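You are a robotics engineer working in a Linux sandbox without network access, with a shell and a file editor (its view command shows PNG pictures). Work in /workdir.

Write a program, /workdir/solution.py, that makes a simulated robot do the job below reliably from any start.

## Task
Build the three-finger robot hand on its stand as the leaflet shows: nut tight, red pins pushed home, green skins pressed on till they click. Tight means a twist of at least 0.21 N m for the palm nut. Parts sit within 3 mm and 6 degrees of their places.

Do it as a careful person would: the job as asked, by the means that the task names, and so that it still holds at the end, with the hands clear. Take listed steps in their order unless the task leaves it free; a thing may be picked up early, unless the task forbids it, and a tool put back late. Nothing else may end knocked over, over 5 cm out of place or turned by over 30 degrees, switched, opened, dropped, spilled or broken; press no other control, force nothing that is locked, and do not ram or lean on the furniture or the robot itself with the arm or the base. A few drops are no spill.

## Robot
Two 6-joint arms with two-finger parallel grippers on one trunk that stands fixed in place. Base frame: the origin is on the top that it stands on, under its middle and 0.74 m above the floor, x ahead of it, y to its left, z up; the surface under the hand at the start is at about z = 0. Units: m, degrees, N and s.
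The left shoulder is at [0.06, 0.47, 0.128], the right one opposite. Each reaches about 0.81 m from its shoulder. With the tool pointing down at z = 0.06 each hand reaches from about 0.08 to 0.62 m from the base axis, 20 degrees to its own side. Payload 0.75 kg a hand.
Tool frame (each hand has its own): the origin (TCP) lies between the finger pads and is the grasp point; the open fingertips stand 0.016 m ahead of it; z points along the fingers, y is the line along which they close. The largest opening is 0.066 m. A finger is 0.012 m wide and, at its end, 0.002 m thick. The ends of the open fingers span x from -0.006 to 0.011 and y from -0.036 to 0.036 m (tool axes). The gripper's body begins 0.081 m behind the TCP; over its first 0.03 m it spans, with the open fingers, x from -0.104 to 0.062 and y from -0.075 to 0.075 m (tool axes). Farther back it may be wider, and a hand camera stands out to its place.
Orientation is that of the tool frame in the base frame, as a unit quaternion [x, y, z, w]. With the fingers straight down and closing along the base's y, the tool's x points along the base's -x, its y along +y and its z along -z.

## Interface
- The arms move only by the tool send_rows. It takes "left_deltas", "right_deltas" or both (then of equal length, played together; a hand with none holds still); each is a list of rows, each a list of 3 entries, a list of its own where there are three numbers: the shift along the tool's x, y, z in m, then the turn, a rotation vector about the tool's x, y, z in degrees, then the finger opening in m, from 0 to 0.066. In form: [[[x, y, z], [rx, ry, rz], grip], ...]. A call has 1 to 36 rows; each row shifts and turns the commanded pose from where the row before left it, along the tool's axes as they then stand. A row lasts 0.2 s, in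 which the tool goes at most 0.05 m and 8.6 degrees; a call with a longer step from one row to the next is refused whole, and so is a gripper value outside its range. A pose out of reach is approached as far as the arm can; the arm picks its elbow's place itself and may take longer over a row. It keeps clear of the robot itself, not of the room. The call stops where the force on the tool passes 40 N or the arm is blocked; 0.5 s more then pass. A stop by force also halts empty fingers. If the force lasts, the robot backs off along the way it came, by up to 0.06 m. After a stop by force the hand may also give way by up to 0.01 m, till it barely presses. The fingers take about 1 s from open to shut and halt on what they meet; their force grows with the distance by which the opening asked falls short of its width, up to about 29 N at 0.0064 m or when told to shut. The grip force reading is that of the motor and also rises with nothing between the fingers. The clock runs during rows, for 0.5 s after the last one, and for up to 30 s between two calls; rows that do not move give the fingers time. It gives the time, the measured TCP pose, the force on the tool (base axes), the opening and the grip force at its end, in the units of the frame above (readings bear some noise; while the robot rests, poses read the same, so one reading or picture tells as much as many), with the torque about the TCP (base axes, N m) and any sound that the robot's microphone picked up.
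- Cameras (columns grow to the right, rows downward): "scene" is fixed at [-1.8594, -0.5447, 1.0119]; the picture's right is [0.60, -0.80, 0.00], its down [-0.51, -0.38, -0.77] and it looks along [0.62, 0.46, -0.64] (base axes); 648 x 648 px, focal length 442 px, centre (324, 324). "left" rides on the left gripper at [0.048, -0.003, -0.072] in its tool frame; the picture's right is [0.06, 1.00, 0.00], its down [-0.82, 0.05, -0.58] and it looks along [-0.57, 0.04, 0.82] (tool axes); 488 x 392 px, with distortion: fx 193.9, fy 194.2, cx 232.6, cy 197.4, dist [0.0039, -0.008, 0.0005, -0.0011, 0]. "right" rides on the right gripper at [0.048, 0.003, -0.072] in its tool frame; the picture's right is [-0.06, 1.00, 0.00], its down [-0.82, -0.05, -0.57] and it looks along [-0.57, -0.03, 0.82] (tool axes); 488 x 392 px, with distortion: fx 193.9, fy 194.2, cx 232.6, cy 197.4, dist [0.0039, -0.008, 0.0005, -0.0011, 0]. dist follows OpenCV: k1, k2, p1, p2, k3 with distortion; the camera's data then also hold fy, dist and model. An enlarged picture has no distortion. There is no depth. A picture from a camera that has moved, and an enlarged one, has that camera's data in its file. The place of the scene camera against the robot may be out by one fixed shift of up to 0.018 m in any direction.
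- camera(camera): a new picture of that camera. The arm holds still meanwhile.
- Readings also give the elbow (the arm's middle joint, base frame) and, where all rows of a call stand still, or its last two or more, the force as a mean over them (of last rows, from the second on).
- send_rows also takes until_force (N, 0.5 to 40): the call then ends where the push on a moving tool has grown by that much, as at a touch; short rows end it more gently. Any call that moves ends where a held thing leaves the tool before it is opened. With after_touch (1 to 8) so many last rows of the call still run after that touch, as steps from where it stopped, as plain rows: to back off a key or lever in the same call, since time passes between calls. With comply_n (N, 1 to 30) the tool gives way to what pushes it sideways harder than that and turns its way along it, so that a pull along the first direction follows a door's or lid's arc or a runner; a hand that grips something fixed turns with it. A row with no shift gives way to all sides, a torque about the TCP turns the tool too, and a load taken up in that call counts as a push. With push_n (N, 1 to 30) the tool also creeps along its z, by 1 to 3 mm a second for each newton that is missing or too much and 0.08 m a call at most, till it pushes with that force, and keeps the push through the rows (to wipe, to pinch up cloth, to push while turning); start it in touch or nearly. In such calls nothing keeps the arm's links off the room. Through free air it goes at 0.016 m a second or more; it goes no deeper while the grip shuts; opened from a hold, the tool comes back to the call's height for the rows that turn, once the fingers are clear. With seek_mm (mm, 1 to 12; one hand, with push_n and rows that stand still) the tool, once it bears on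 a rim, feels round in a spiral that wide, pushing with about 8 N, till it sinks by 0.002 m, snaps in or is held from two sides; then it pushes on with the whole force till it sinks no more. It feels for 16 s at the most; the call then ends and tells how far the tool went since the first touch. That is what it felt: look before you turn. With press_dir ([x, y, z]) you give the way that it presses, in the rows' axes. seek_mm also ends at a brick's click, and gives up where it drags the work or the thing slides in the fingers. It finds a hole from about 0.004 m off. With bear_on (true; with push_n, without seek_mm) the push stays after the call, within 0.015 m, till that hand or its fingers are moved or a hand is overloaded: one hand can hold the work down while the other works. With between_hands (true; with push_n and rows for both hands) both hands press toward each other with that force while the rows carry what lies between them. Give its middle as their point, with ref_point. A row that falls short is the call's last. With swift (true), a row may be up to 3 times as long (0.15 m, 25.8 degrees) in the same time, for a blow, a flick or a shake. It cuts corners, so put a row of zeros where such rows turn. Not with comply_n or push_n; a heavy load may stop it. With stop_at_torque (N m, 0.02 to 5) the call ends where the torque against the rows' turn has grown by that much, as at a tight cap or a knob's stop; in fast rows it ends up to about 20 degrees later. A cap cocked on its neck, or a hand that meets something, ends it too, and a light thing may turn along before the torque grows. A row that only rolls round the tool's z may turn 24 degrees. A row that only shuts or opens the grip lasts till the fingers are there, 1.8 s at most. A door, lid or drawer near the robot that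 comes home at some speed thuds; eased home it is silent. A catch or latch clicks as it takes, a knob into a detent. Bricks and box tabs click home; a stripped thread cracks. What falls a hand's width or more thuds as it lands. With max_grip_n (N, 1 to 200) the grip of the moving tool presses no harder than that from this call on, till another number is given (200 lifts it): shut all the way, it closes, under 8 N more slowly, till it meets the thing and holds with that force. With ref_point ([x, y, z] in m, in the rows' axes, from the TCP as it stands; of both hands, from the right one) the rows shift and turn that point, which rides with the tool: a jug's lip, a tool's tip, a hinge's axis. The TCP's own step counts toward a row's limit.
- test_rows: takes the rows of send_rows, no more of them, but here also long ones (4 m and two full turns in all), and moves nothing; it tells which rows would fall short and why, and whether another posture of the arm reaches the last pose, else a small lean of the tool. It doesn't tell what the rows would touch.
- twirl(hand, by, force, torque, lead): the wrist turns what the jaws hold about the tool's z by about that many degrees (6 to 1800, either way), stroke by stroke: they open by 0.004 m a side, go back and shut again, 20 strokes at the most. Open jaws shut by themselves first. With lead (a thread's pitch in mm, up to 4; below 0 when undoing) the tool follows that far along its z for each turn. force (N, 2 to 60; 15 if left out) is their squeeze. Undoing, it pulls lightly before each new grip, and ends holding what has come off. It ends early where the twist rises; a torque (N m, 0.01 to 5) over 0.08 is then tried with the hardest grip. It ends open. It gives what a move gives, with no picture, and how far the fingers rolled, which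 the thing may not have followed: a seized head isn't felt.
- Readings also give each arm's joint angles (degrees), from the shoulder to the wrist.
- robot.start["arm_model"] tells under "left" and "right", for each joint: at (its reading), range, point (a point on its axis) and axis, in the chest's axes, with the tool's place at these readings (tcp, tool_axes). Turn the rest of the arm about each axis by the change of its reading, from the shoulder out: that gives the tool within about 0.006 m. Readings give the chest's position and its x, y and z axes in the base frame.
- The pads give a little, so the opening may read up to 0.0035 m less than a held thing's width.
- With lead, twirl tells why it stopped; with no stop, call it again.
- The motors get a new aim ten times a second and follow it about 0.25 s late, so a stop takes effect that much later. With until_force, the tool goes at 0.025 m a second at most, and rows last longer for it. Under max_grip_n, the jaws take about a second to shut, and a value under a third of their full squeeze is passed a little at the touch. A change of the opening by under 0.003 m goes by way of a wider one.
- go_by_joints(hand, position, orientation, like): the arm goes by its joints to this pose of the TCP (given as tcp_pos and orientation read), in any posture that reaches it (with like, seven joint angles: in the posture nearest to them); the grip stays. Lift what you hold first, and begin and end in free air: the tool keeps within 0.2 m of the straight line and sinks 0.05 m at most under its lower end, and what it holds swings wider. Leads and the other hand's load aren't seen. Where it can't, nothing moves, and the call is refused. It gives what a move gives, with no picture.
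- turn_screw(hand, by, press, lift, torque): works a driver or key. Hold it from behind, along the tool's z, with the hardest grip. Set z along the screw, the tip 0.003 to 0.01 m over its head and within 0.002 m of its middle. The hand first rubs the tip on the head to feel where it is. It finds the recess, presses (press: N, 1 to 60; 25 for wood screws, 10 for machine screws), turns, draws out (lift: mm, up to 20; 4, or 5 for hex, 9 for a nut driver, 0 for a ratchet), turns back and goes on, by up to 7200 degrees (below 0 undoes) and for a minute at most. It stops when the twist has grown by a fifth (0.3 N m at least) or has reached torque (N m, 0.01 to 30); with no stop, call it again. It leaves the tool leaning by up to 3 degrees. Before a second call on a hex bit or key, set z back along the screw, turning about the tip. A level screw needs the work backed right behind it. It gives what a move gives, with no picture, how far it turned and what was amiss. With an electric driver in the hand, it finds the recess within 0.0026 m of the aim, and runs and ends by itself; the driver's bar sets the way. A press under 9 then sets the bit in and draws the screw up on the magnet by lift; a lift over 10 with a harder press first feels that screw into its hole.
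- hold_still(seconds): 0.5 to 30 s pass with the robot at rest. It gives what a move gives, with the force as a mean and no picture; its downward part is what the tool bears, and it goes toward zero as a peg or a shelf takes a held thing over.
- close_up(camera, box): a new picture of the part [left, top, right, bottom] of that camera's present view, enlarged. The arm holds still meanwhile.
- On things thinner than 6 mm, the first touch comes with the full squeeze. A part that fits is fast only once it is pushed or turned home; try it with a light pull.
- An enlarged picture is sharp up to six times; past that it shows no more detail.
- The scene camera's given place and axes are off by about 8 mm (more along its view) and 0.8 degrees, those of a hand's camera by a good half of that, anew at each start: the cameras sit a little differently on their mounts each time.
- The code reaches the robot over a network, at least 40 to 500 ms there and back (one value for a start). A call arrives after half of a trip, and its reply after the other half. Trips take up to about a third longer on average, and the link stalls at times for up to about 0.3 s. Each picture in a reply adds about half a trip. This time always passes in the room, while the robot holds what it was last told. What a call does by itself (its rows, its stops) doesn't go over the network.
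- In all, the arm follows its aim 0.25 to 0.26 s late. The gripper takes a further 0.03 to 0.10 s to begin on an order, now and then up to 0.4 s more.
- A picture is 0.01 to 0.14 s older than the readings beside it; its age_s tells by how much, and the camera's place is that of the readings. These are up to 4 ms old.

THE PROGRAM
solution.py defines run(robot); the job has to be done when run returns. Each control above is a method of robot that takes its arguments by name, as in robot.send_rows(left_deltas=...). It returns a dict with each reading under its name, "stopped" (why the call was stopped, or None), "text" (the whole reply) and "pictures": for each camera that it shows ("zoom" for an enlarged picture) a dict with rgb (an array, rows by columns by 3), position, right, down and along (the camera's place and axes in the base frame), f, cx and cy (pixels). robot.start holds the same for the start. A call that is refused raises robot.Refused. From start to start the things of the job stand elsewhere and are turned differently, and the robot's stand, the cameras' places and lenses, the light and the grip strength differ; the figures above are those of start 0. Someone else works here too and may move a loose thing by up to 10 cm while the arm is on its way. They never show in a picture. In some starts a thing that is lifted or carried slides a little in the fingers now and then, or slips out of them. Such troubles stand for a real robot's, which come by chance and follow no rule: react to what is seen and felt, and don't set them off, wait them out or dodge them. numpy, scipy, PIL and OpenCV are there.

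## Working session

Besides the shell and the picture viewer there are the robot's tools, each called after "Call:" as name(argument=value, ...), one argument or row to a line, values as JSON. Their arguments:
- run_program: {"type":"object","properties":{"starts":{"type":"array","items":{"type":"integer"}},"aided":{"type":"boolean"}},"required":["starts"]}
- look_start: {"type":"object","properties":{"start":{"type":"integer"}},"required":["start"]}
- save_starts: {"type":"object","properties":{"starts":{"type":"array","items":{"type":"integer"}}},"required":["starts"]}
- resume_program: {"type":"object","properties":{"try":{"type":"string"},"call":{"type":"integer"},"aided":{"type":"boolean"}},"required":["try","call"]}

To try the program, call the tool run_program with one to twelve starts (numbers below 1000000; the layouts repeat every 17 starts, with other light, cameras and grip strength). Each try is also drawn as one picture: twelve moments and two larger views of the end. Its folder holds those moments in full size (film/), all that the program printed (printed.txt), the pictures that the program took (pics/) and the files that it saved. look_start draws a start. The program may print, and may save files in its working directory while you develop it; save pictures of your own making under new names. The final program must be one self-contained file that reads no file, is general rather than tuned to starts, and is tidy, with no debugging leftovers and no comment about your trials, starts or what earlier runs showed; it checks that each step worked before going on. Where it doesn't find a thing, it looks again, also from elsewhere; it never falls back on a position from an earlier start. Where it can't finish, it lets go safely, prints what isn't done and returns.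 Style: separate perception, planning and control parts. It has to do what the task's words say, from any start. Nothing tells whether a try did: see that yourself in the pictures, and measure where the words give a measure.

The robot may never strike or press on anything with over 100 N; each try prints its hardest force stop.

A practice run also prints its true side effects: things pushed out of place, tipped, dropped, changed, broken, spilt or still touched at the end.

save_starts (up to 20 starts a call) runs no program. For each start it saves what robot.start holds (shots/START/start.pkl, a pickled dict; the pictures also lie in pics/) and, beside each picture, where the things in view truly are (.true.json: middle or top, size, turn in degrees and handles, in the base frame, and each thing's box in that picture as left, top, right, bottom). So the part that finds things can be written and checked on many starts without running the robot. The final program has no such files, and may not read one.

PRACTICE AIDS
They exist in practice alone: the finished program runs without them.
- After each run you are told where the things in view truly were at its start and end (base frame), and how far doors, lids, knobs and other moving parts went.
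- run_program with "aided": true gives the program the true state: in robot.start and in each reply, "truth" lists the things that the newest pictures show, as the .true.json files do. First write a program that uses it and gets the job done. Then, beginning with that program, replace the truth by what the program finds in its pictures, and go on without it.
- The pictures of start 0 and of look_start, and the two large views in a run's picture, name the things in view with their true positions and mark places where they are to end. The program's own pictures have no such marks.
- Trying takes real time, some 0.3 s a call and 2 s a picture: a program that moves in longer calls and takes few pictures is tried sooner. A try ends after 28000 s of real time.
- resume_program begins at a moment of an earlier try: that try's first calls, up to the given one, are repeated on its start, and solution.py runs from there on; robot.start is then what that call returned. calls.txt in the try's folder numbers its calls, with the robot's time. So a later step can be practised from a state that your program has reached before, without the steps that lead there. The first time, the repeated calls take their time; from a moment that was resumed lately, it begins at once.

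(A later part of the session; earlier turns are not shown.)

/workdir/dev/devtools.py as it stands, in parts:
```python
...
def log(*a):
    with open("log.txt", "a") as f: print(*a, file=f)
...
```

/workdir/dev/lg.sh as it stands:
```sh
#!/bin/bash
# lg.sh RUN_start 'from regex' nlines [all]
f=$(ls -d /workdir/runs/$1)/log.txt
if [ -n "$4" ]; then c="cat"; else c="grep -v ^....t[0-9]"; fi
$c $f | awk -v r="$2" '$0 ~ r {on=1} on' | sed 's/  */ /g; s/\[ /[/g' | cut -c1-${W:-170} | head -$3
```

Call:
run_program(
  starts=[142,143,144,145,146,147,148,149,150,151,152,153],
)

```text
start 142: the program ran to its end; ended at 1236 s after 657 calls; force stops 0; side effects: none; picture: runs/028_start142/film.png
truly, at the start (base frame, m): palm stand middle [0.144, -0.023, 0.042], turned -89.0 degrees; palm cover middle [0.115, 0.269, 0.019], turned -76.0 degrees; knuckle middle [0.012, 0.273, 0.028], turned -76.0 degrees; finger link middle [0.229, -0.215, 0.042], turned -90.0 degrees; hinge pin middle [0.172, -0.215, 0.014], turned -90.0 degrees; knuckle middle [0.027, 0.209, 0.028], turned -76.0 degrees; finger link middle [0.229, -0.277, 0.042], turned -90.0 degrees; hinge pin middle [0.172, -0.277, 0.014], turned -90.0 degrees; knuckle middle [0.043, 0.145, 0.028], turned -76.0 degrees; finger link middle [0.228, -0.339, 0.042], turned -90.0 degrees; hinge pin middle [0.171, -0.339, 0.014], turned -90.0 degrees; palm nut middle [0.157, 0.17, 0.014], turned -76.0 degrees; robot hand leaflet middle [0.473, -0.041, 0.133], turned -98.0 degrees; knuckle kit board middle [0.087, 0.223, 0.008], turned -76.0 degrees; finger kit board middle [0.149, -0.277, 0.015], turned -90.0 degrees
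truly, at the end (base frame, m): palm stand middle [0.145, -0.024, 0.042], turned -89.0 degrees; palm cover middle [0.144, -0.024, 0.062], turned -89.0 degrees; knuckle middle [0.182, -0.024, 0.061], turned 1.0 degrees; finger link middle [0.183, -0.024, 0.094], turned 1.0 degrees; hinge pin middle [0.183, -0.018, 0.07], turned -180.0 degrees; knuckle middle [0.125, 0.009, 0.061], turned -59.0 degrees; finger link middle [0.125, 0.009, 0.094], turned -59.0 degrees; hinge pin middle [0.121, 0.006, 0.07], turned -60.0 degrees; knuckle middle [0.126, -0.057, 0.061], turned -119.0 degrees; finger link middle [0.125, -0.057, 0.094], turned -119.0 degrees; hinge pin middle [0.13, -0.06, 0.07], turned 61.0 degrees; sensor core middle [0.125, -0.057, 0.136], turned -149.0 degrees; palm nut middle [0.145, -0.024, 0.08], turned -110.0 degrees; fingertip skin middle [0.125, -0.057, 0.151], turned -164.0 degrees; finger kit board middle [0.148, -0.278, 0.015], turned -90.0 degrees; backdrop cloth middle [0.324, 0.408, 0.02], its own corners [[0.223, 0.483, 0.005], [0.269, 0.387, 0.001], [0.374, 0.317, 0.001], [0.364, 0.528, 0.001]], 28% lying open
skin: it is not in its place
skin: it is not to be seen in the fingers
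skin: it is not to be seen in the fingers
The hand is built.

start 143: the program ran to its end; ended at 1221 s after 695 calls; force stops 0; side effects: none; picture: runs/028_start143/film.png
truly, at the start (base frame, m): palm stand middle [0.208, -0.026, 0.042], turned -118.0 degrees; palm cover middle [0.11, 0.258, 0.019], turned -86.0 degrees; knuckle middle [0.008, 0.279, 0.028], turned -86.0 degrees; finger link middle [0.195, -0.199, 0.042], turned -87.0 degrees; knuckle middle [0.013, 0.213, 0.028], turned -86.0 degrees; finger link middle [0.198, -0.261, 0.042], turned -87.0 degrees; hinge pin middle [0.141, -0.264, 0.014], turned -87.0 degrees; knuckle middle [0.017, 0.147, 0.028], turned -86.0 degrees; finger link middle [0.201, -0.323, 0.042], turned -87.0 degrees; hinge pin middle [0.144, -0.326, 0.014], turned -87.0 degrees; sensor core middle [0.089, -0.329, 0.026], turned -87.0 degrees; fingertip skin middle [0.042, -0.269, 0.02], turned -87.0 degrees; fingertip skin middle [0.045, -0.331, 0.02], turned -87.0 degrees; backdrop cloth middle [0.324, 0.408, 0.02], its own corners [[0.223, 0.483, 0.005], [0.269, 0.387, 0.001], [0.374, 0.317, 0.001], [0.364, 0.528, 0.001]], 28% lying open; finger kit board middle [0.118, -0.265, 0.015], turned -87.0 degrees
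truly, at the end (base frame, m): palm stand middle [0.208, -0.027, 0.042], turned -119.0 degrees; palm cover middle [0.208, -0.027, 0.062], turned -119.0 degrees; knuckle middle [0.242, -0.046, 0.061], turned -29.0 degrees; finger link middle [0.242, -0.045, 0.094], turned -29.0 degrees; knuckle middle [0.208, 0.011, 0.061], turned -89.0 degrees; finger link middle [0.208, 0.011, 0.094], turned 91.0 degrees; knuckle middle [0.175, -0.047, 0.061], turned -149.0 degrees; finger link middle [0.175, -0.046, 0.094], turned -149.0 degrees; hinge pin middle [0.178, -0.051, 0.07], turned 32.0 degrees; sensor core middle [0.175, -0.046, 0.136], turned -148.0 degrees; palm nut middle [0.208, -0.027, 0.08], turned -111.0 degrees; fingertip skin middle [0.175, -0.046, 0.151], turned -179.0 degrees; backdrop cloth middle [0.324, 0.408, 0.02], its own corners [[0.223, 0.483, 0.005], [0.269, 0.387, 0.001], [0.374, 0.317, 0.001], [0.364, 0.528, 0.001]], 28% lying open; finger kit board middle [0.117, -0.268, 0.015], turned -87.0 degrees; knuckle kit board middle [0.075, 0.217, 0.008], turned -86.0 degrees; robot hand leaflet middle [0.447, 0.052, 0.133], turned -90.0 degrees
cover: it does not go in
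The hand is built.

start 144: the program ran to its end; ended at 1229 s after 653 calls; force stops 0; side effects: none; picture: runs/028_start144/film.png
truly, at the start (base frame, m): palm stand middle [0.167, -0.01, 0.042], turned -83.0 degrees; palm cover middle [0.127, 0.263, 0.019], turned -89.0 degrees; knuckle middle [0.026, 0.289, 0.028], turned -89.0 degrees; knuckle middle [0.027, 0.223, 0.028], turned -89.0 degrees; finger link middle [0.187, -0.277, 0.042], turned -94.0 degrees; knuckle middle [0.028, 0.157, 0.028], turned -89.0 degrees; finger link middle [0.183, -0.339, 0.042], turned -94.0 degrees; backdrop cloth middle [0.324, 0.408, 0.02], its own corners [[0.223, 0.483, 0.005], [0.269, 0.387, 0.001], [0.374, 0.317, 0.001], [0.364, 0.528, 0.001]], 28% lying open; knuckle kit board middle [0.089, 0.224, 0.008], turned -89.0 degrees; finger kit board middle [0.107, -0.272, 0.015], turned -94.0 degrees
truly, at the end (base frame, m): palm stand middle [0.168, -0.012, 0.042], turned -86.0 degrees; palm cover middle [0.168, -0.012, 0.062], turned -86.0 degrees; knuckle middle [0.206, -0.009, 0.061], turned 5.0 degrees; finger link middle [0.205, -0.009, 0.094], turned -176.0 degrees; finger link middle [0.147, 0.02, 0.094], turned -55.0 degrees; hinge pin middle [0.143, 0.016, 0.07], turned -56.0 degrees; sensor core middle [0.147, 0.019, 0.136], turned -41.0 degrees; knuckle middle [0.151, -0.046, 0.061], turned -116.0 degrees; finger link middle [0.151, -0.046, 0.094], turned -116.0 degrees; hinge pin middle [0.156, -0.048, 0.07], turned 65.0 degrees; sensor core middle [0.151, -0.045, 0.136], turned -177.0 degrees; palm nut middle [0.168, -0.012, 0.08], turned -108.0 degrees; fingertip skin middle [0.147, 0.019, 0.151], turned -27.0 degrees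; fingertip skin middle [0.151, -0.045, 0.151], turned -178.0 degrees; backdrop cloth middle [0.324, 0.408, 0.02], its own corners [[0.223, 0.483, 0.005], [0.269, 0.387, 0.001], [0.374, 0.317, 0.001], [0.364, 0.528, 0.001]], 28% lying open; finger kit board middle [0.107, -0.274, 0.015], turned -94.0 degrees
The hand is built.

start 145: the program ran to its end; ended at 1232 s after 588 calls; force stops 0; side effects: none; picture: runs/028_start145/film.png
truly, at the start (base frame, m): palm stand middle [0.172, -0.01, 0.042], turned -111.0 degrees; palm cover middle [0.119, 0.259, 0.019], turned -94.0 degrees; knuckle middle [0.021, 0.294, 0.028], turned -94.0 degrees; finger link middle [0.213, -0.211, 0.042], turned -90.0 degrees; knuckle middle [0.016, 0.229, 0.028], turned -94.0 degrees; finger link middle [0.213, -0.273, 0.042], turned -90.0 degrees; knuckle middle [0.011, 0.163, 0.028], turned -94.0 degrees; finger link middle [0.213, -0.335, 0.042], turned -90.0 degrees; fingertip skin middle [0.057, -0.273, 0.02], turned -90.0 degrees; backdrop cloth middle [0.324, 0.408, 0.02], its own corners [[0.223, 0.483, 0.005], [0.269, 0.387, 0.001], [0.374, 0.317, 0.001], [0.364, 0.528, 0.001]], 28% lying open; finger kit board middle [0.133, -0.273, 0.015], turned -90.0 degrees; robot hand leaflet middle [0.438, 0.006, 0.133], turned -103.0 degrees
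truly, at the end (base frame, m): palm stand middle [0.172, -0.011, 0.042], turned -112.0 degrees; palm cover middle [0.173, -0.011, 0.062], turned -112.0 degrees; knuckle middle [0.208, -0.025, 0.061], turned -22.0 degrees; finger link middle [0.208, -0.025, 0.094], turned -22.0 degrees; knuckle middle [0.168, 0.027, 0.061], turned -82.0 degrees; finger link middle [0.168, 0.027, 0.094], turned -82.0 degrees; hinge pin middle [0.162, 0.026, 0.07], turned -83.0 degrees; knuckle middle [0.142, -0.034, 0.061], turned 38.0 degrees; finger link middle [0.142, -0.033, 0.094], turned -143.0 degrees; hinge pin middle [0.145, -0.038, 0.07], turned 38.0 degrees; sensor core middle [0.142, -0.033, 0.136], turned -141.0 degrees; palm nut middle [0.172, -0.011, 0.08], turned -117.0 degrees; fingertip skin middle [0.142, -0.033, 0.151], turned 173.0 degrees; finger kit board middle [0.133, -0.277, 0.015], turned -90.0 degrees; backdrop cloth middle [0.324, 0.408, 0.02], its own corners [[0.223, 0.483, 0.005], [0.269, 0.387, 0.001], [0.374, 0.317, 0.001], [0.364, 0.528, 0.001]], 28% lying open; knuckle kit board middle [0.078, 0.225, 0.008], turned -94.0 degrees
The hand is built.

start 146: the program ran to its end; ended at 1334 s after 689 calls; force stops 0; side effects: none; picture: runs/028_start146/film.png
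truly, at the start (base frame, m): palm stand middle [0.177, -0.067, 0.042], turned -85.0 degrees; palm cover middle [0.138, 0.248, 0.019], turned -95.0 degrees; knuckle middle [0.041, 0.285, 0.028], turned -95.0 degrees; finger link middle [0.219, -0.199, 0.042], turned -86.0 degrees; knuckle middle [0.035, 0.219, 0.028], turned -95.0 degrees; finger link middle [0.223, -0.261, 0.042], turned -86.0 degrees; knuckle middle [0.029, 0.154, 0.028], turned -95.0 degrees; finger link middle [0.227, -0.323, 0.042], turned -86.0 degrees; hinge pin middle [0.17, -0.326, 0.014], turned -86.0 degrees; backdrop cloth middle [0.324, 0.408, 0.02], its own corners [[0.223, 0.483, 0.005], [0.269, 0.387, 0.001], [0.374, 0.317, 0.001], [0.364, 0.528, 0.001]], 28% lying open; finger kit board middle [0.143, -0.266, 0.015], turned -86.0 degrees; robot hand leaflet middle [0.449, 0.095, 0.133], turned -93.0 degrees
truly, at the end (base frame, m): palm stand middle [0.178, -0.068, 0.042], turned -86.0 degrees; palm cover middle [0.179, -0.069, 0.062], turned 33.0 degrees; knuckle middle [0.216, -0.066, 0.061], turned -176.0 degrees; finger link middle [0.216, -0.066, 0.094], turned 4.0 degrees; finger link middle [0.157, -0.037, 0.094], turned -56.0 degrees; hinge pin middle [0.153, -0.04, 0.07], turned -57.0 degrees; sensor core middle [0.157, -0.037, 0.136], turned -88.0 degrees; knuckle middle [0.162, -0.102, 0.061], turned -117.0 degrees; finger link middle [0.161, -0.102, 0.094], turned 63.0 degrees; hinge pin middle [0.166, -0.105, 0.07], turned 64.0 degrees; sensor core middle [0.162, -0.101, 0.136], turned -145.0 degrees; palm nut middle [0.178, -0.068, 0.08], turned -127.0 degrees; fingertip skin middle [0.157, -0.037, 0.151], turned -88.0 degrees; fingertip skin middle [0.162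, -0.101, 0.151], turned -177.0 degrees; finger kit board middle [0.142, -0.267, 0.015], turned -87.0 degrees; backdrop cloth middle [0.324, 0.408, 0.02], its own corners [[0.223, 0.483, 0.005], [0.269, 0.387, 0.001], [0.374, 0.317, 0.001], [0.364, 0.528, 0.001]], 28% lying open
link: a move was stopped: stopped in row 10 (right hand): the held thing left the tool; the commanded pose is now the measured one
The hand is built.

start 147: the program ran to its end; ended at 1079 s after 586 calls; force stops 0; side effects: none; picture: runs/028_start147/film.png
truly, at the start (base frame, m): palm stand middle [0.148, -0.042, 0.042], turned -63.0 degrees; palm cover middle [0.135, 0.244, 0.019], turned -100.0 degrees; knuckle middle [0.041, 0.289, 0.028], turned -100.0 degrees; finger link middle [0.207, -0.206, 0.042], turned -92.0 degrees; knuckle middle [0.03, 0.223, 0.028], turned -100.0 degrees; finger link middle [0.205, -0.268, 0.042], turned -92.0 degrees; knuckle middle [0.019, 0.158, 0.028], turned -100.0 degrees; finger link middle [0.203, -0.33, 0.042], turned -92.0 degrees; backdrop cloth middle [0.324, 0.408, 0.02], its own corners [[0.223, 0.483, 0.005], [0.269, 0.387, 0.001], [0.374, 0.317, 0.001], [0.364, 0.528, 0.001]], 28% lying open; finger kit board middle [0.125, -0.265, 0.015], turned -92.0 degrees
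truly, at the end (base frame, m): palm stand middle [0.148, -0.042, 0.042], turned -64.0 degrees; palm cover middle [0.148, -0.042, 0.062], turned -63.0 degrees; knuckle middle [0.182, -0.025, 0.061], turned 27.0 degrees; finger link middle [0.182, -0.025, 0.094], turned -154.0 degrees; knuckle middle [0.116, -0.02, 0.061], turned -34.0 degrees; finger link middle [0.116, -0.02, 0.094], turned -34.0 degrees; hinge pin middle [0.113, -0.025, 0.07], turned -33.0 degrees; sensor core middle [0.117, -0.02, 0.136], turned -96.0 degrees; knuckle middle [0.145, -0.08, 0.061], turned -94.0 degrees; finger link middle [0.145, -0.079, 0.094], turned -93.0 degrees; hinge pin middle [0.151, -0.08, 0.07], turned 87.0 degrees; sensor core middle [0.146, -0.079, 0.136], turned 174.0 degrees; palm nut middle [0.148, -0.042, 0.08], turned -116.0 degrees; fingertip skin middle [0.117, -0.02, 0.151], turned -96.0 degrees; fingertip skin middle [0.146, -0.079, 0.151], turned 174.0 degrees; finger kit board middle [0.124, -0.269, 0.015], turned -92.0 degrees
The hand is built.

start 148: the program ran to its end; ended at 1203 s after 684 calls; force stops 0; side effects: none; picture: runs/028_start148/film.png
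truly, at the start (base frame, m): palm stand middle [0.158, -0.047, 0.042], turned -68.0 degrees; palm cover middle [0.133, 0.254, 0.019], turned -90.0 degrees; knuckle middle [0.033, 0.281, 0.028], turned -90.0 degrees; finger link middle [0.232, -0.205, 0.042], turned -90.0 degrees; knuckle middle [0.033, 0.215, 0.028], turned -90.0 degrees; finger link middle [0.232, -0.267, 0.042], turned -90.0 degrees; knuckle middle [0.033, 0.149, 0.028], turned -90.0 degrees; finger link middle [0.232, -0.329, 0.042], turned -90.0 degrees; fingertip skin middle [0.076, -0.33, 0.02], turned -90.0 degrees; backdrop cloth middle [0.324, 0.408, 0.02], its own corners [[0.223, 0.483, 0.005], [0.269, 0.387, 0.001], [0.374, 0.317, 0.001], [0.364, 0.528, 0.001]], 28% lying open; finger kit board middle [0.152, -0.268, 0.015], turned -90.0 degrees; robot hand leaflet middle [0.459, -0.122, 0.133], turned -104.0 degrees
truly, at the end (base frame, m): palm stand middle [0.158, -0.046, 0.042], turned -68.0 degrees; palm cover middle [0.157, -0.047, 0.062], turned -68.0 degrees; knuckle middle [0.193, -0.033, 0.061], turned -158.0 degrees; finger link middle [0.193, -0.033, 0.094], turned -158.0 degrees; knuckle middle [0.127, -0.023, 0.061], turned -38.0 degrees; finger link middle [0.128, -0.023, 0.094], turned -38.0 degrees; hinge pin middle [0.124, -0.028, 0.07], turned -38.0 degrees; sensor core middle [0.128, -0.023, 0.136], turned -85.0 degrees; knuckle middle [0.152, -0.084, 0.061], turned -98.0 degrees; finger link middle [0.152, -0.084, 0.094], turned -98.0 degrees; hinge pin middle [0.158, -0.085, 0.07], turned 83.0 degrees; sensor core middle [0.152, -0.084, 0.136], turned -143.0 degrees; palm nut middle [0.158, -0.046, 0.08], turned -119.0 degrees; fingertip skin middle [0.128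, -0.023, 0.151], turned -83.0 degrees; fingertip skin middle [0.152, -0.084, 0.151], turned -143.0 degrees; finger kit board middle [0.151, -0.271, 0.015], turned -89.0 degrees
The hand is built.

start 149: the program ran to its end; ended at 1530 s after 646 calls; force stops 0; side effects: none; picture: runs/028_start149/film.png
truly, at the start (base frame, m): palm stand middle [0.156, -0.021, 0.042], turned -122.0 degrees; palm cover middle [0.131, 0.256, 0.019], turned -91.0 degrees; knuckle middle [0.032, 0.286, 0.028], turned -91.0 degrees; finger link middle [0.171, -0.206, 0.042], turned -89.0 degrees; knuckle middle [0.03, 0.22, 0.028], turned -91.0 degrees; finger link middle [0.172, -0.268, 0.042], turned -89.0 degrees; knuckle middle [0.029, 0.154, 0.028], turned -91.0 degrees; finger link middle [0.173, -0.33, 0.042], turned -89.0 degrees; sensor core middle [0.061, -0.331, 0.026], turned -89.0 degrees; palm nut middle [0.146, 0.15, 0.014], turned -91.0 degrees; fingertip skin middle [0.015, -0.208, 0.02], turned -89.0 degrees; fingertip skin middle [0.016, -0.27, 0.02], turned -89.0 degrees; fingertip skin middle [0.017, -0.332, 0.02], turned -89.0 degrees; backdrop cloth middle [0.324, 0.408, 0.02], its own corners [[0.223, 0.483, 0.005], [0.269, 0.387, 0.001], [0.374, 0.317, 0.001], [0.364, 0.528, 0.001]], 28% lying open; finger kit board middle [0.092, -0.269, 0.015], turned -89.0 degrees; robot hand leaflet middle [0.448, -0.097, 0.133], turned -101.0 degrees
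truly, at the end (base frame, m): palm stand middle [0.156, -0.022, 0.042], turned -124.0 degrees; palm cover middle [0.156, -0.022, 0.062], turned -5.0 degrees; knuckle middle [0.187, -0.043, 0.061], turned -34.0 degrees; finger link middle [0.187, -0.043, 0.094], turned -34.0 degrees; knuckle middle [0.159, 0.016, 0.061], turned -94.0 degrees; finger link middle [0.159, 0.016, 0.094], turned -94.0 degrees; hinge pin middle [0.153, 0.016, 0.07], turned -94.0 degrees; knuckle middle [0.122, -0.038, 0.061], turned -154.0 degrees; finger link middle [0.122, -0.038, 0.094], turned -154.0 degrees; hinge pin middle [0.125, -0.043, 0.07], turned 28.0 degrees; sensor core middle [0.122, -0.037, 0.136], turned 175.0 degrees; palm nut middle [0.156, -0.022, 0.08], turned -115.0 degrees; fingertip skin middle [0.122, -0.037, 0.151], turned 145.0 degrees; backdrop cloth middle [0.324, 0.408, 0.02], its own corners [[0.223, 0.483, 0.005], [0.269, 0.387, 0.001], [0.374, 0.317, 0.001], [0.364, 0.528, 0.001]], 28% lying open; finger kit board middle [0.092, -0.271, 0.015], turned -90.0 degrees; knuckle kit board middle [0.092, 0.219, 0.008], turned -91.0 degrees
knuckle: a move was stopped: stopped in row 10 (left hand): the held thing left the tool; the commanded pose is now the measured one
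cover: a move was stopped: stopped in row 10 (left hand): the held thing left the tool; the commanded pose is now the measured one
The hand is built.

start 150: the program ran to its end; ended at 1517 s after 706 calls; force stops 1, the hardest at 40 N; side effects: none; picture: runs/028_start150/film.png
truly, at the start (base frame, m): palm stand middle [0.142, -0.037, 0.042], turned -90.0 degrees; palm cover middle [0.161, 0.265, 0.019], turned -91.0 degrees; knuckle middle [0.062, 0.296, 0.028], turned -91.0 degrees; finger link middle [0.199, -0.209, 0.042], turned -87.0 degrees; knuckle middle [0.06, 0.23, 0.028], turned -91.0 degrees; finger link middle [0.203, -0.271, 0.042], turned -87.0 degrees; knuckle middle [0.059, 0.164, 0.028], turned -91.0 degrees; finger link middle [0.206, -0.333, 0.042], turned -87.0 degrees; backdrop cloth middle [0.324, 0.408, 0.02], its own corners [[0.223, 0.483, 0.005], [0.269, 0.387, 0.001], [0.374, 0.317, 0.001], [0.364, 0.528, 0.001]], 28% lying open; finger kit board middle [0.123, -0.275, 0.015], turned -87.0 degrees; robot hand leaflet middle [0.469, -0.088, 0.133], turned -104.0 degrees
truly, at the end (base frame, m): palm stand middle [0.143, -0.038, 0.042], turned -91.0 degrees; palm cover middle [0.142, -0.038, 0.062], turned -91.0 degrees; knuckle middle [0.181, -0.039, 0.061], turned 179.0 degrees; finger link middle [0.181, -0.039, 0.094], turned -1.0 degrees; knuckle middle [0.124, -0.004, 0.061], turned -61.0 degrees; finger link middle [0.125, -0.004, 0.094], turned -61.0 degrees; hinge pin middle [0.12, -0.007, 0.07], turned -60.0 degrees; sensor core middle [0.125, -0.004, 0.136], turned -91.0 degrees; knuckle middle [0.123, -0.071, 0.061], turned -121.0 degrees; finger link middle [0.123, -0.071,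 0.094], turned -121.0 degrees; hinge pin middle [0.128, -0.073, 0.07], turned 62.0 degrees; sensor core middle [0.123, -0.071, 0.136], turned -151.0 degrees; palm nut middle [0.143, -0.038, 0.08], turned -112.0 degrees; fingertip skin middle [0.125, -0.004, 0.151], turned -120.0 degrees; fingertip skin middle [0.123, -0.071, 0.151], turned -180.0 degrees; backdrop cloth middle [0.324, 0.408, 0.02], its own corners [[0.223, 0.483, 0.005], [0.269, 0.387, 0.001], [0.374, 0.317, 0.001], [0.364, 0.528, 0.001]], 28% lying open
pin: a move was stopped: stopped in row 3 (right hand): the force on the tool passed its limit at 40 N (the readings are from after the stop); the commanded pose is now the measured one
core: it was not seated
The hand is built.

start 151: the program ran to its end; ended at 1482 s after 704 calls; force stops 0; side effects: none; picture: runs/028_start151/film.png
truly, at the start (base frame, m): palm stand middle [0.152, -0.042, 0.042], turned -114.0 degrees; palm cover middle [0.115, 0.251, 0.019], turned -87.0 degrees; knuckle middle [0.014, 0.275, 0.028], turned -87.0 degrees; finger link middle [0.21, -0.198, 0.042], turned -90.0 degrees; knuckle middle [0.017, 0.209, 0.028], turned -87.0 degrees; finger link middle [0.21, -0.26, 0.042], turned -90.0 degrees; knuckle middle [0.02, 0.143, 0.028], turned -87.0 degrees; finger link middle [0.21, -0.322, 0.042], turned -90.0 degrees; hinge pin middle [0.153, -0.322, 0.014], turned -90.0 degrees; fingertip skin middle [0.054, -0.26, 0.02], turned -90.0 degrees; fingertip skin middle [0.054, -0.322, 0.02], turned -90.0 degrees; backdrop cloth middle [0.324, 0.408, 0.02], its own corners [[0.223, 0.483, 0.005], [0.269, 0.387, 0.001], [0.374, 0.317, 0.001], [0.364, 0.528, 0.001]], 28% lying open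; finger kit board middle [0.13, -0.26, 0.015], turned -90.0 degrees
truly, at the end (base frame, m): palm stand middle [0.152, -0.041, 0.042], turned -115.0 degrees; palm cover middle [0.152, -0.041, 0.062], turned -115.0 degrees; knuckle middle [0.186, -0.058, 0.061], turned -25.0 degrees; finger link middle [0.186, -0.058, 0.094], turned -25.0 degrees; finger link middle [0.149, -0.004, 0.094], turned -86.0 degrees; hinge pin middle [0.144, -0.004, 0.07], turned -86.0 degrees; knuckle middle [0.12, -0.063, 0.061], turned -145.0 degrees; finger link middle [0.121, -0.063, 0.094], turned -145.0 degrees; hinge pin middle [0.124, -0.067, 0.07], turned 35.0 degrees; sensor core middle [0.12, -0.063, 0.136], turned -145.0 degrees; palm nut middle [0.152, -0.041, 0.08], turned -127.0 degrees; fingertip skin middle [0.12, -0.063, 0.151], turned -177.0 degrees; finger kit board middle [0.13, -0.262, 0.015], turned -91.0 degrees; backdrop cloth middle [0.324, 0.408, 0.02], its own corners [[0.223, 0.483, 0.005], [0.269, 0.387, 0.001], [0.374, 0.317, 0.001], [0.364, 0.528, 0.001]], 28% lying open; knuckle kit board middle [0.079, 0.212, 0.008], turned -87.0 degrees; robot hand leaflet middle [0.468, 0.056, 0.133], turned -79.0 degrees
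core: it was not seated
The hand is built.

start 152: the program ran to its end; ended at 1105 s after 594 calls; force stops 0; side effects: none; picture: runs/028_start152/film.png
truly, at the start (base frame, m): palm stand middle [0.195, -0.025, 0.042], turned -69.0 degrees; palm cover middle [0.186, 0.241, 0.019], turned -92.0 degrees; knuckle middle [0.087, 0.272, 0.028], turned -92.0 degrees; finger link middle [0.194, -0.212, 0.042], turned -89.0 degrees; knuckle middle [0.085, 0.206, 0.028], turned -92.0 degrees; finger link middle [0.195, -0.274, 0.042], turned -89.0 degrees; hinge pin middle [0.138, -0.276, 0.014], turned -89.0 degrees; knuckle middle [0.082, 0.14, 0.028], turned -92.0 degrees; finger link middle [0.196, -0.336, 0.042], turned -89.0 degrees; hinge pin middle [0.139, -0.338, 0.014], turned -89.0 degrees; backdrop cloth middle [0.324, 0.408, 0.02], its own corners [[0.223, 0.483, 0.005], [0.269, 0.387, 0.001], [0.374, 0.317, 0.001], [0.364, 0.528, 0.001]], 28% lying open; finger kit board middle [0.115, -0.276, 0.015], turned -89.0 degrees; robot hand leaflet middle [0.457, -0.019, 0.133], turned -88.0 degrees
truly, at the end (base frame, m): palm stand middle [0.195, -0.024, 0.042], turned -69.0 degrees; palm cover middle [0.194, -0.024, 0.062], turned -70.0 degrees; knuckle middle [0.23, -0.011, 0.061], turned 21.0 degrees; finger link middle [0.23, -0.011, 0.094], turned -159.0 degrees; hinge pin middle [0.228, -0.005, 0.07], turned -159.0 degrees; knuckle middle [0.165, 0.001, 0.061], turned -39.0 degrees; finger link middle [0.165, 0.0, 0.094], turned -39.0 degrees; hinge pin middle [0.162, -0.004, 0.07], turned -39.0 degrees; knuckle middle [0.188, -0.061, 0.061], turned -99.0 degrees; finger link middle [0.188, -0.061, 0.094], turned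 -99.0 degrees; hinge pin middle [0.193, -0.061, 0.07], turned 81.0 degrees; sensor core middle [0.188, -0.061, 0.136], turned -145.0 degrees; palm nut middle [0.195, -0.024, 0.08], turned -105.0 degrees; fingertip skin middle [0.188, -0.061, 0.151], turned -175.0 degrees; backdrop cloth middle [0.324, 0.408, 0.02], its own corners [[0.223, 0.483, 0.005], [0.269, 0.387, 0.001], [0.374, 0.317, 0.001], [0.364, 0.528, 0.001]], 28% lying open; finger kit board middle [0.115, -0.278, 0.015], turned -89.0 degrees
The hand is built.

start 153: the program ran to its end; ended at 1442 s after 742 calls; force stops 0; side effects: none; picture: runs/028_start153/film.png
truly, at the start (base frame, m): palm stand middle [0.183, -0.051, 0.042], turned -82.0 degrees; palm cover middle [0.128, 0.25, 0.019], turned -93.0 degrees; knuckle middle [0.03, 0.283, 0.028], turned -93.0 degrees; finger link middle [0.2, -0.202, 0.042], turned -91.0 degrees; knuckle middle [0.027, 0.217, 0.028], turned -93.0 degrees; finger link middle [0.199, -0.264, 0.042], turned -91.0 degrees; knuckle middle [0.024, 0.151, 0.028], turned -93.0 degrees; finger link middle [0.197, -0.326, 0.042], turned -91.0 degrees; backdrop cloth middle [0.324, 0.408, 0.02], its own corners [[0.223, 0.483, 0.005], [0.269, 0.387, 0.001], [0.374, 0.317, 0.001], [0.364, 0.528, 0.001]], 28% lying open; robot hand leaflet middle [0.451, -0.154, 0.133], turned -108.0 degrees; finger kit board middle [0.119, -0.262, 0.015], turned -91.0 degrees; knuckle kit board middle [0.089, 0.214, 0.008], turned -93.0 degrees
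truly, at the end (base frame, m): palm stand middle [0.184, -0.052, 0.042], turned -83.0 degrees; palm cover middle [0.184, -0.052, 0.062], turned 37.0 degrees; knuckle middle [0.222, -0.047, 0.061], turned -173.0 degrees; finger link middle [0.221, -0.047, 0.094], turned -173.0 degrees; hinge pin middle [0.221, -0.041, 0.07], turned -172.0 degrees; knuckle middle [0.161, -0.021, 0.061], turned -53.0 degrees; finger link middle [0.161, -0.021, 0.094], turned -53.0 degrees; hinge pin middle [0.157, -0.025, 0.07], turned -52.0 degrees; sensor core middle [0.161, -0.022, 0.136], turned -85.0 degrees; knuckle middle [0.169, -0.087, 0.061], turned -113.0 degrees; finger link middle [0.169, -0.087, 0.094], turned -113.0 degrees; hinge pin middle [0.174, -0.089, 0.07], turned 68.0 degrees; sensor core middle [0.169, -0.086, 0.136], turned -174.0 degrees; palm nut middle [0.184, -0.052, 0.08], turned -163.0 degrees; fingertip skin middle [0.161, -0.022, 0.151], turned -85.0 degrees; fingertip skin middle [0.169, -0.086, 0.151], turned -176.0 degrees
cover: it does not go in
The hand is built.
```

```bash
cd /workdir && cp -r src src_028 && grep -n -B9 -A3 "TROUBLE in" runs/028_start150/log.txt | sed 's/  */ /g; s/\[ /[/g' | cut -c1-190 | head -16; echo; grep -v '^    t' runs/028_start150/log.txt | grep -B16 -A12 "it was not seated" | sed 's/  */ /g; s/\[ /[/g' | cut -c1-170 | head -40
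```

```text
679- t1018 r rows 6 at [134. -332.39 35.45] lead [0.36 0.82 0.53 0.06 -0.16 0.39] F [-0.2 1. 6.1] gap 23.9 tw 0.04 
680- t1020 r rows 6 at [134.12 -333.4 29.14] lead [0.57 1.06 0.38 -0.04 -0.19 0.6 ] F [-0.2 0.9 5.8] gap 23.9 tw 0.00 
681- t1022 r rows 4 at [133.81 -333.48 27.65] lead [0.36 1.03 -0.07 0.1 -0.33 0.5 ] F [-0.3 -4.2 11. ] gap 23.5 tw 0.00 
682-LOWER to 0 gap 0.9 beside [0.86 -0.36 0. ]
683- settled at 0.0 gap 0.9 beside [0.86 -0.36 0. ]
684- t1024 r rows 1 at [133.71 -333.29 26.85] lead [0.4 0.67 0.04 0.04 -0.27 0.66] F [-0.3 -4.2 6.4] gap 11.5 tw -0.00 
685-HOLD True held [-3.29 -0.01 16.29 -97.18 65.39 -75.83] gap 11.5 33.5 lean 26 base 2 [84.3 -9.26 147.89 -18.06 61.97 95.26]
686- EXTRA 474 {'stops so far': '1, the hardest at 40 N', 'stopped in row 3 (right hand)': 'the force on the tool passed its limit at 40 N (the readings are from after the stop); the command
687- t1025 r rows 11 at [134.12 -333.61 27.86] lead [0. 0.36 0.37 0. 0. 0. ] F [0.1 3.7 3.8] gap 11.5 tw -0.07 stopped in row 3 (right hand): the force on the tool passed its limit at 40 N (
688:TROUBLE in fetch a move was stopped: stopped in row 3 (right hand): the force on the tool passed its limit at 40 N (the readings are from after the stop); the commanded pose is now the m
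689- EXTRA 475 {'stops so far': '1, the hardest at 40 N'}
690- t1026 r rows 1 at [134.22 -333.6 27.86] lead [-0.04 0.33 0.38 0.06 -0.02 -0.32] F [-0.5 2.1 3.2] gap 11.5 tw -0.03 stops so far: 1, the hardest at 40 N
691-PART pin 10 held t1026 call 475
--
953- EXTRA 596 {'stops so far': '1, the hardest at 40 N'}
954- t1286 r rows 3 at [128.59 -70.28 146.77] lead [-0.13 -1.16 0.53 -0.12 -0.24 -0.15] F [2.1 10.5 -0.4] gap 29.4 tw 0.06 stops so far: 1, the hardest at 40 N

 sight v142 x5.9 score 0.97 n 39 off [-0.24 0.09 7.23 1.01 -0.56 0. ]
 EXTRA 588 {'stops so far': '1, the hardest at 40 N'}
 sight v143 x2.9 score 0.76 n 1711 off [1.43 -0.25 0.46 0.04 -0.02 0.17]
 sight v144 x6.0 score 0.69 n 88 off [-0.39 0.44 4.61 1.11 0.15 -0. ]
INSPECT [-0.39 0.44 4.61 1.11 0.15 -0. ]
 EXTRA 591 {'stops so far': '1, the hardest at 40 N'}
 sight v145 x6.0 score 0.91 n 90 off [0.08 -1.56 -4.82 -0.51 0.17 0.08]
 EXTRA 593 {'stops so far': '1, the hardest at 40 N'}
 EXTRA 594 {'stops so far': '1, the hardest at 40 N'}
 EXTRA 595 {'stops so far': '1, the hardest at 40 N'}
 EXTRA 596 {'stops so far': '1, the hardest at 40 N'}
LOWER to 0 gap -0.2 beside [0.25 0.3 0. ]
 settled at 0.0 gap -0.2 beside [0.25 0.3 0. ]
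 EXTRA 597 {'stops so far': '1, the hardest at 40 N'}
HOLD True held [3.24 -0. 19.34 155.84 -90.08 0.06] gap 17.5 33.1 lean 1 base 246 [80.44 10.03 92.14 1.07 77.14 87.06]
 EXTRA 598 {'stops so far': '1, the hardest at 40 N'}
TROUBLE in finish it was not seated
 EXTRA 599 {'stops so far': '1, the hardest at 40 N'}
PART core 13 held t1291 call 599
 sight v146 x5.4 score 0.90 n 78 off [0.33 -0.49 -0.05 -0.39 -0.04 0. ]
 EXTRA 601 {'stops so far': '1, the hardest at 40 N'}
 sight v147 x2.9 score 0.70 n 1467 off [-1.63 0.88 -0.12 0.04 0.17 0.17]
 EXTRA 603 {'stops so far': '1, the hardest at 40 N'}
 settled at 18.0 gap 16.9 beside [-0.43 -0.59 0. ]
 sight v148 x5.3 score 0.90 n 78 off [0.01 0.02 -0.03 0.08 -0.05 0. ]
 sight v149 x2.4 score 0.70 n 1314 off [-0.03 -0.64 0.78 -0.18 0.06 0.04]
 sight v150 x5.9 score 0.77 n 160 off [-0.4 0.45 -0. 0.36 0.42 -0.25]
PLAY [0.17 -0.02] -0.25
AIMED gap 16.3 beside [-0.65 -0.34 0. ] lean 0 room 17.0 strain 0.0 stand [144.03 -38.03] -1.2 scale [1.17 1.05 1.04 0.89 1.03 0.83]
```

```bash
cd /workdir && grep -v '^    t' runs/028_start151/log.txt | grep -B16 -A4 "it was not seated" | sed 's/  */ /g; s/\[ /[/g' | cut -c1-150 | head -24; echo; W=150 dev/lg.sh 028_start142 'SPOT' 24; grep -h TWIST runs/028*/log.txt | tr '\n' ' '
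```

```text
AIMED gap 18.1 beside [1.17 0.07 -0. ] lean 10 room 15.7 strain 0.0 stand [152.85 -43.08] -26.7 scale [0.72 0.9 0.96 0.95 0.73 0.56]
 settled at 12.0 gap 13.6 beside [0.53 0.03 -0. ]
LOWER to 0 gap 1.1 beside [-0.34 0.37 0. ]
ENTER gap 1.1 beside [-0.34 0.37 0. ]
LOWER to 0 gap 1.1 beside [-0.34 0.27 0. ]
PRESS gap -0.0 beside [-0.42 0.61 0. ] []
PART core 13 placed t1231 call 581
 sight v133 x2.3 score 0.71 n 1350 off [0.26 0.01 -0.29 0.08 0.35 0.36]
 sight v134 x6.0 score 0.72 n 89 off [0.42 -1.41 3.08 0.07 -0.14 0. ]
 sight v135 x2.8 score 0.72 n 1736 off [-0.21 0.35 0.13 0.13 0.1 -0.15]
 sight v136 x5.9 score 0.75 n 83 off [0.18 -0.97 4.05 0.27 0.13 -0. ]
INSPECT [0.18 -0.97 4.05 0.27 0.13 -0. ]
 sight v137 x6.0 score 0.90 n 90 off [-0.09 -0.6 -3.47 -0.05 -0.1 -0.31]
LOWER to 0 gap 0.6 beside [0.51 0.16 0. ]
 settled at 0.0 gap 0.6 beside [0.51 0.16 0. ]
HOLD True held [3.52 0. 20.1 -173.84 46.11 0.23] gap 17.6 30.0 lean 0 base 251 [80.75 11.44 90.4 2.29 77.24 74.5 ]
TROUBLE in finish it was not seated
PART core 13 held t1260 call 594
 sight v138 x5.5 score 0.86 n 77 off [-0.27 0.19 0.14 0.1 0.15 0. ]
 sight v139 x2.1 score 0.74 n 1374 off [-0.19 -0.4 -0.55 -0.32 -0.09 -0.23]
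 settled at 18.0 gap 18.5 beside [1.32 -1.34 -0.01]

SPOT v157 score 0.97 n 26 [71.96 -337.7 19.78] lean 1 looks 1 1.5s
PART skin 16 loose t1124 call 605
 sight v159 x5.9 score 0.96 n 28 off [0.4 -0.27 1.38 -0.19 -0.06 -0.02]
LOWER to 0 gap -0.2 beside [0.11 0.82 0. ]
 settled at 0.0 gap -0.2 beside [0.11 0.82 0. ]
HOLD True held [1.45 0. 22.7 -116.51 116.39 -20.51] gap 18.0 22.7 lean 21 base 18 [87.11 -9.48 146.54 -5.12 64.76 -2.31]
PART skin 16 held t1144 call 613
 sight v160 x3.0 score 0.65 n 729 off [0.77 -1.43 -0.55 -0.41 -0.34 0.3 ]
 settled at 26.0 gap 25.8 beside [0.04 0.95 -0. ]
TROUBLE in aim it is not to be seen in the fingers
TROUBLE in fit it is not to be seen in the fingers
PART skin 16 held t1155 call 617
 sight v161 x3.0 score 0.68 n 689 off [-0.64 0.44 -0.4 -0.07 0.2 -0.04]
 settled at 26.0 gap 26.8 beside [-0.93 -0.87 0. ]
TROUBLE in aim it is not to be seen in the fingers
TROUBLE in fit it is not to be seen in the fingers
PART skin 16 ill held t1160 call 621
 sight v162 x1.4 score 0.78 n 263 off [0.05 0.63 0.33 0.15 0.24 -0.02]
 settled at 6.0 gap 5.5 beside [0.33 0.58 0. ]
LOWER to -1 gap 0.9 beside [-0.52 1.14 0. ]
PART skin 16 loose t1179 call 628
 sight v163 x5.9 score 1.00 n 26 off [-1.21 -0.73 0.06 -0.02 0.04 0.01]
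LOWER to 0 gap -0.7 beside [-0.27 -0.3 0. ]
 settled at 0.0 gap -0.7 beside [-0.27 -0.3 0. ]
TWIST 0.285 TWIST 0.326 TWIST 0.294 TWIST 0.284 TWIST 0.297 TWIST 0.303 TWIST 0.303 TWIST 0.306 TWIST 0.303 TWIST 0.284 TWIST 0.284 TWIST 0.294 
```

```bash
cd /workdir && sed -n 668,678p runs/028_start150/log.txt | sed 's/  */ /g; s/\[ /[/g' | cut -c1-150; python3 - <<'EOF'
import cv2, numpy as np, re
n=int(re.findall(r'sight v(\d+)',''.join(open('runs/028_start150/log.txt').readlines()[:680]))[-1]); print(n)
it=[(150,n),(150,142),(150,144),(150,145),(151,134),(151,136)]
ims=[cv2.resize(cv2.imread('runs/028_start%d/v%03d.jpg'%k),None,fx=.75,fy=.75,interpolation=cv2.INTER_AREA) for k in it]
h,w=ims[0].shape[:2]
ims=[cv2.resize(i,(w,h)) for i in ims]
cv2.imwrite('/tmp/m.png',np.vstack([np.hstack(ims[i:i+3]) for i in (0,3)]))
EOF
```

```text
 t997 r rows 5 at [90.88 -25.79 82.04] lead [0.04 0.64 -0.96 0.04 0.56 -0.31] F [-0.6 0.6 -1.1] gap 0.0 tw 0.02 
 t1000 r rows 11 at [82.56 -29.53 125.47] lead [0.05 0.29 -0.47 -0.01 0.19 0.16] F [0. 0.1 -1.2] gap 29.9 tw -0.00 
PART pin 9 placed t1000 call 463
 sight v108 x1.7 score 0.83 n 1008 off [-0.44 -0.22 -0.19 -0.06 0.46 -0.16]
 sight v109 x5.9 score 0.69 n 73 off [-0.66 0.36 0.55 -0.55 -1.19 -0. ]
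INSPECT [-0.66 0.36 0.55 -0.55 -1.19 -0. ]
CHECKPOINT 09 465
PART pin 10 loose t1000 call 465
 t1012 r rows 37 at [132.14 -331.74 71.04] lead [-0.3 0.04 -0.12 -0.09 0.23 -0.5 ] F [-0.4 -1.2 -2.7] gap 23.9 tw 0.04 
 sight v110 x5.7 score 0.89 n 113 off [0.75 0.08 0.16 0.03 1.5 -0. ]
 t1016 r rows 10 at [133.88 -331.59 41.95] lead [0.14 0.1 0.28 0.12 -0.12 0.2 ] F [-0.2 2.5 1.6] gap 23.9 tw 0.00 
110
```

View /tmp/m.png

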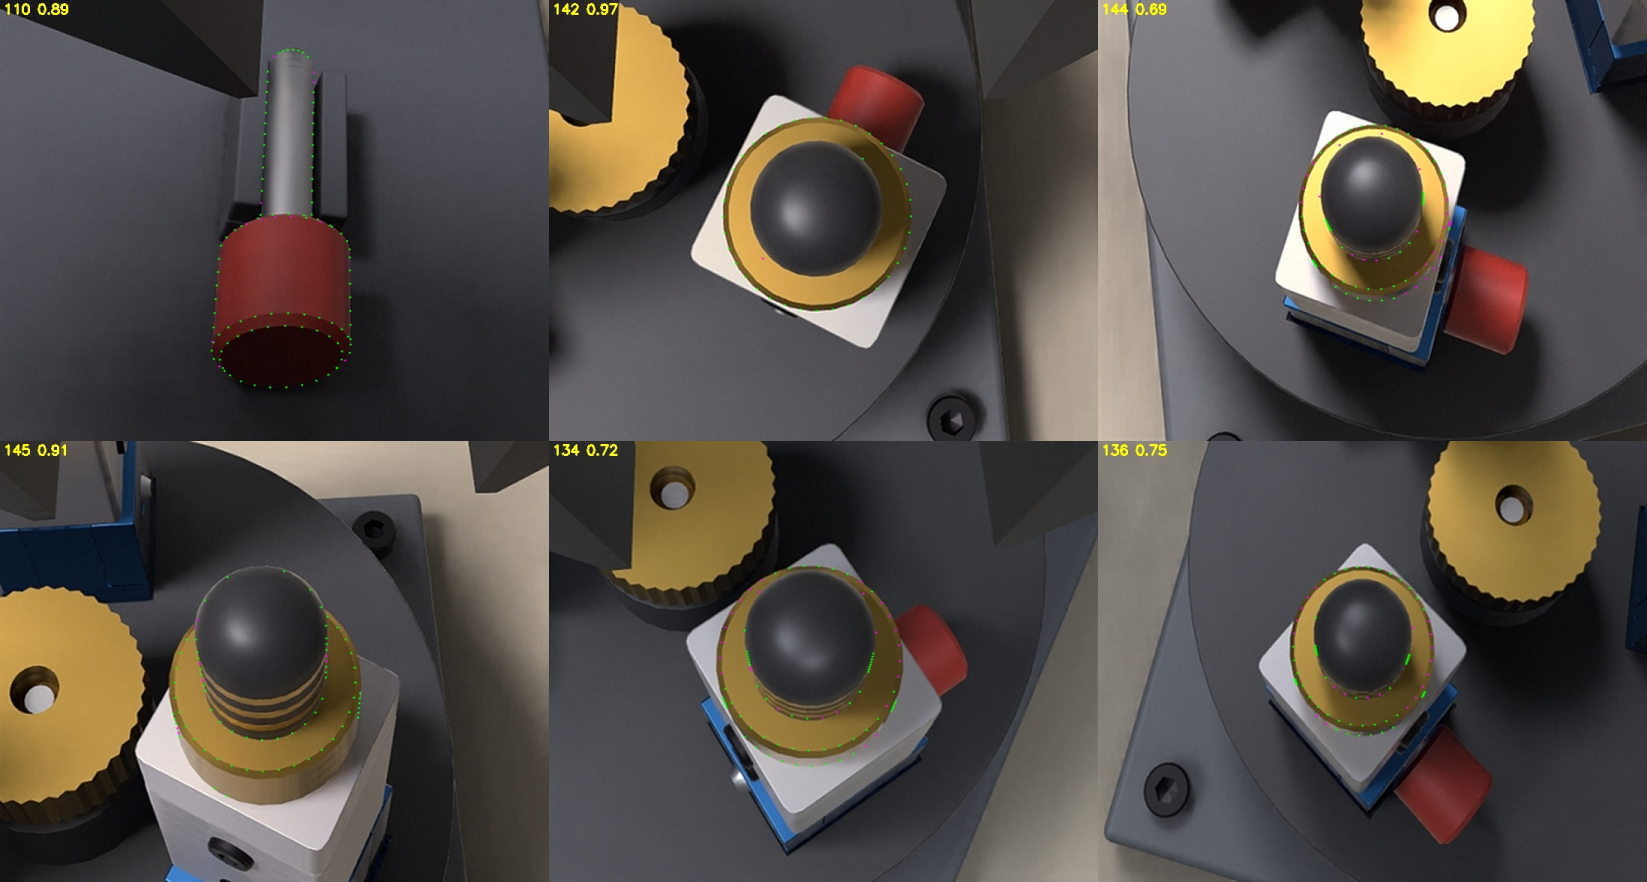

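```bash
cd /workdir && sed -n 691,700p runs/028_start150/log.txt | grep -v EXTRA | sed 's/  */ /g; s/\[ /[/g' | cut -c1-150; grep -h "^HOLD" runs/028*/log.txt runs/026*/log.txt | sed 's/  */ /g; s/\[ /[/g' | awk '{for(i=1;i<=NF;i++) if($i=="base" && $(i+1)<4) print}' | sed 's/.*gap/gap/' | head -30; python3 - <<'EOF'
import pickle
s=pickle.load(open('/workdir/shots/0/start.pkl','rb')); print(s['arm_model']['right']['range'], s['arm_model']['right']['point'])
EOF
ls runs/028_start150/film | head -20; sed -n 470,477p runs/028_start150/calls.txt | cut -c1-200
```

```text
PART pin 10 held t1026 call 475
 sight v111 x5.6 score 0.85 n 75 off [0.34 -0.99 -0.15 1.1 1.12 0.01]
 t1039 r rows 51 at [171.74 -98.35 114.96] lead [0.21 0.2 0.48 0.13 -0.18 -0.09] F [1.3 4. 0.9] gap 11.5 tw 0.01 stops so far: 1, the hardest at 40 N
 sight v112 x1.7 score 0.83 n 779 off [0.06 -1.33 -1.2 -0.17 -0.18 0.48]
 t1043 r rows 9 at [169.25 -102.21 85.52] lead [-0.04 0.37 -0.48 0.17 0.2 -0.34] F [0.4 -0.4 0. ] gap 11.5 tw -0.02 stops so far: 1, the hardest at 40
 settled at 34.0 gap 34.6 beside [-0.86 -1.43 0.03]
 sight v113 x5.5 score 0.95 n 75 off [0.1 -0.09 -0.05 0.1 -0.21 0.01]
gap 11.4 28.0 lean 17 base -1 [86.2 -18.23 153.05 -20.66 52.43 91.4 ]
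gap 11.6 27.5 lean 26 base 3 [91.52 -8.25 147.07 -15.45 65.81 97.64]
gap 11.5 33.5 lean 26 base 2 [84.3 -9.26 147.89 -18.06 61.97 95.26]
gap 11.5 30.7 lean 17 base 1 [86.17 -16.76 152.31 -16.34 54.01 96.43]
[[-175.0, 175.0], [-104.0, 70.0], [0.0, 0.0], [2.0, 178.0], [-175.0, 175.0], [-105.0, 126.0], [-175.0, 175.0]] [[0.06, -0.47, -0.048], [0.06, -0.47, 0.0], [0.06, -0.47, 0.0], [0.0472, -0.4791, 0.3055], [0.1951, -0.3734, 0.389], [0.269, -0.3206, 0.4307], [0.2684, -0.3211, 0.326]]
00_0s.png
01_55s.png
02_93s.png
03_157s.png
04_249s.png
05_385s.png
06_538s.png
07_746s.png
08_925s.png
09_1145s.png
10_1349s.png
11_1517s.png
470 1018.3 s send_rows
471 1020.5 s send_rows
472 1022.2 s send_rows
473 1023.5 s send_rows
474 1024.9 s send_rows
475 1026.0 s send_rows
476 1026.4 s close_up
477 1035.1 s send_rows
```

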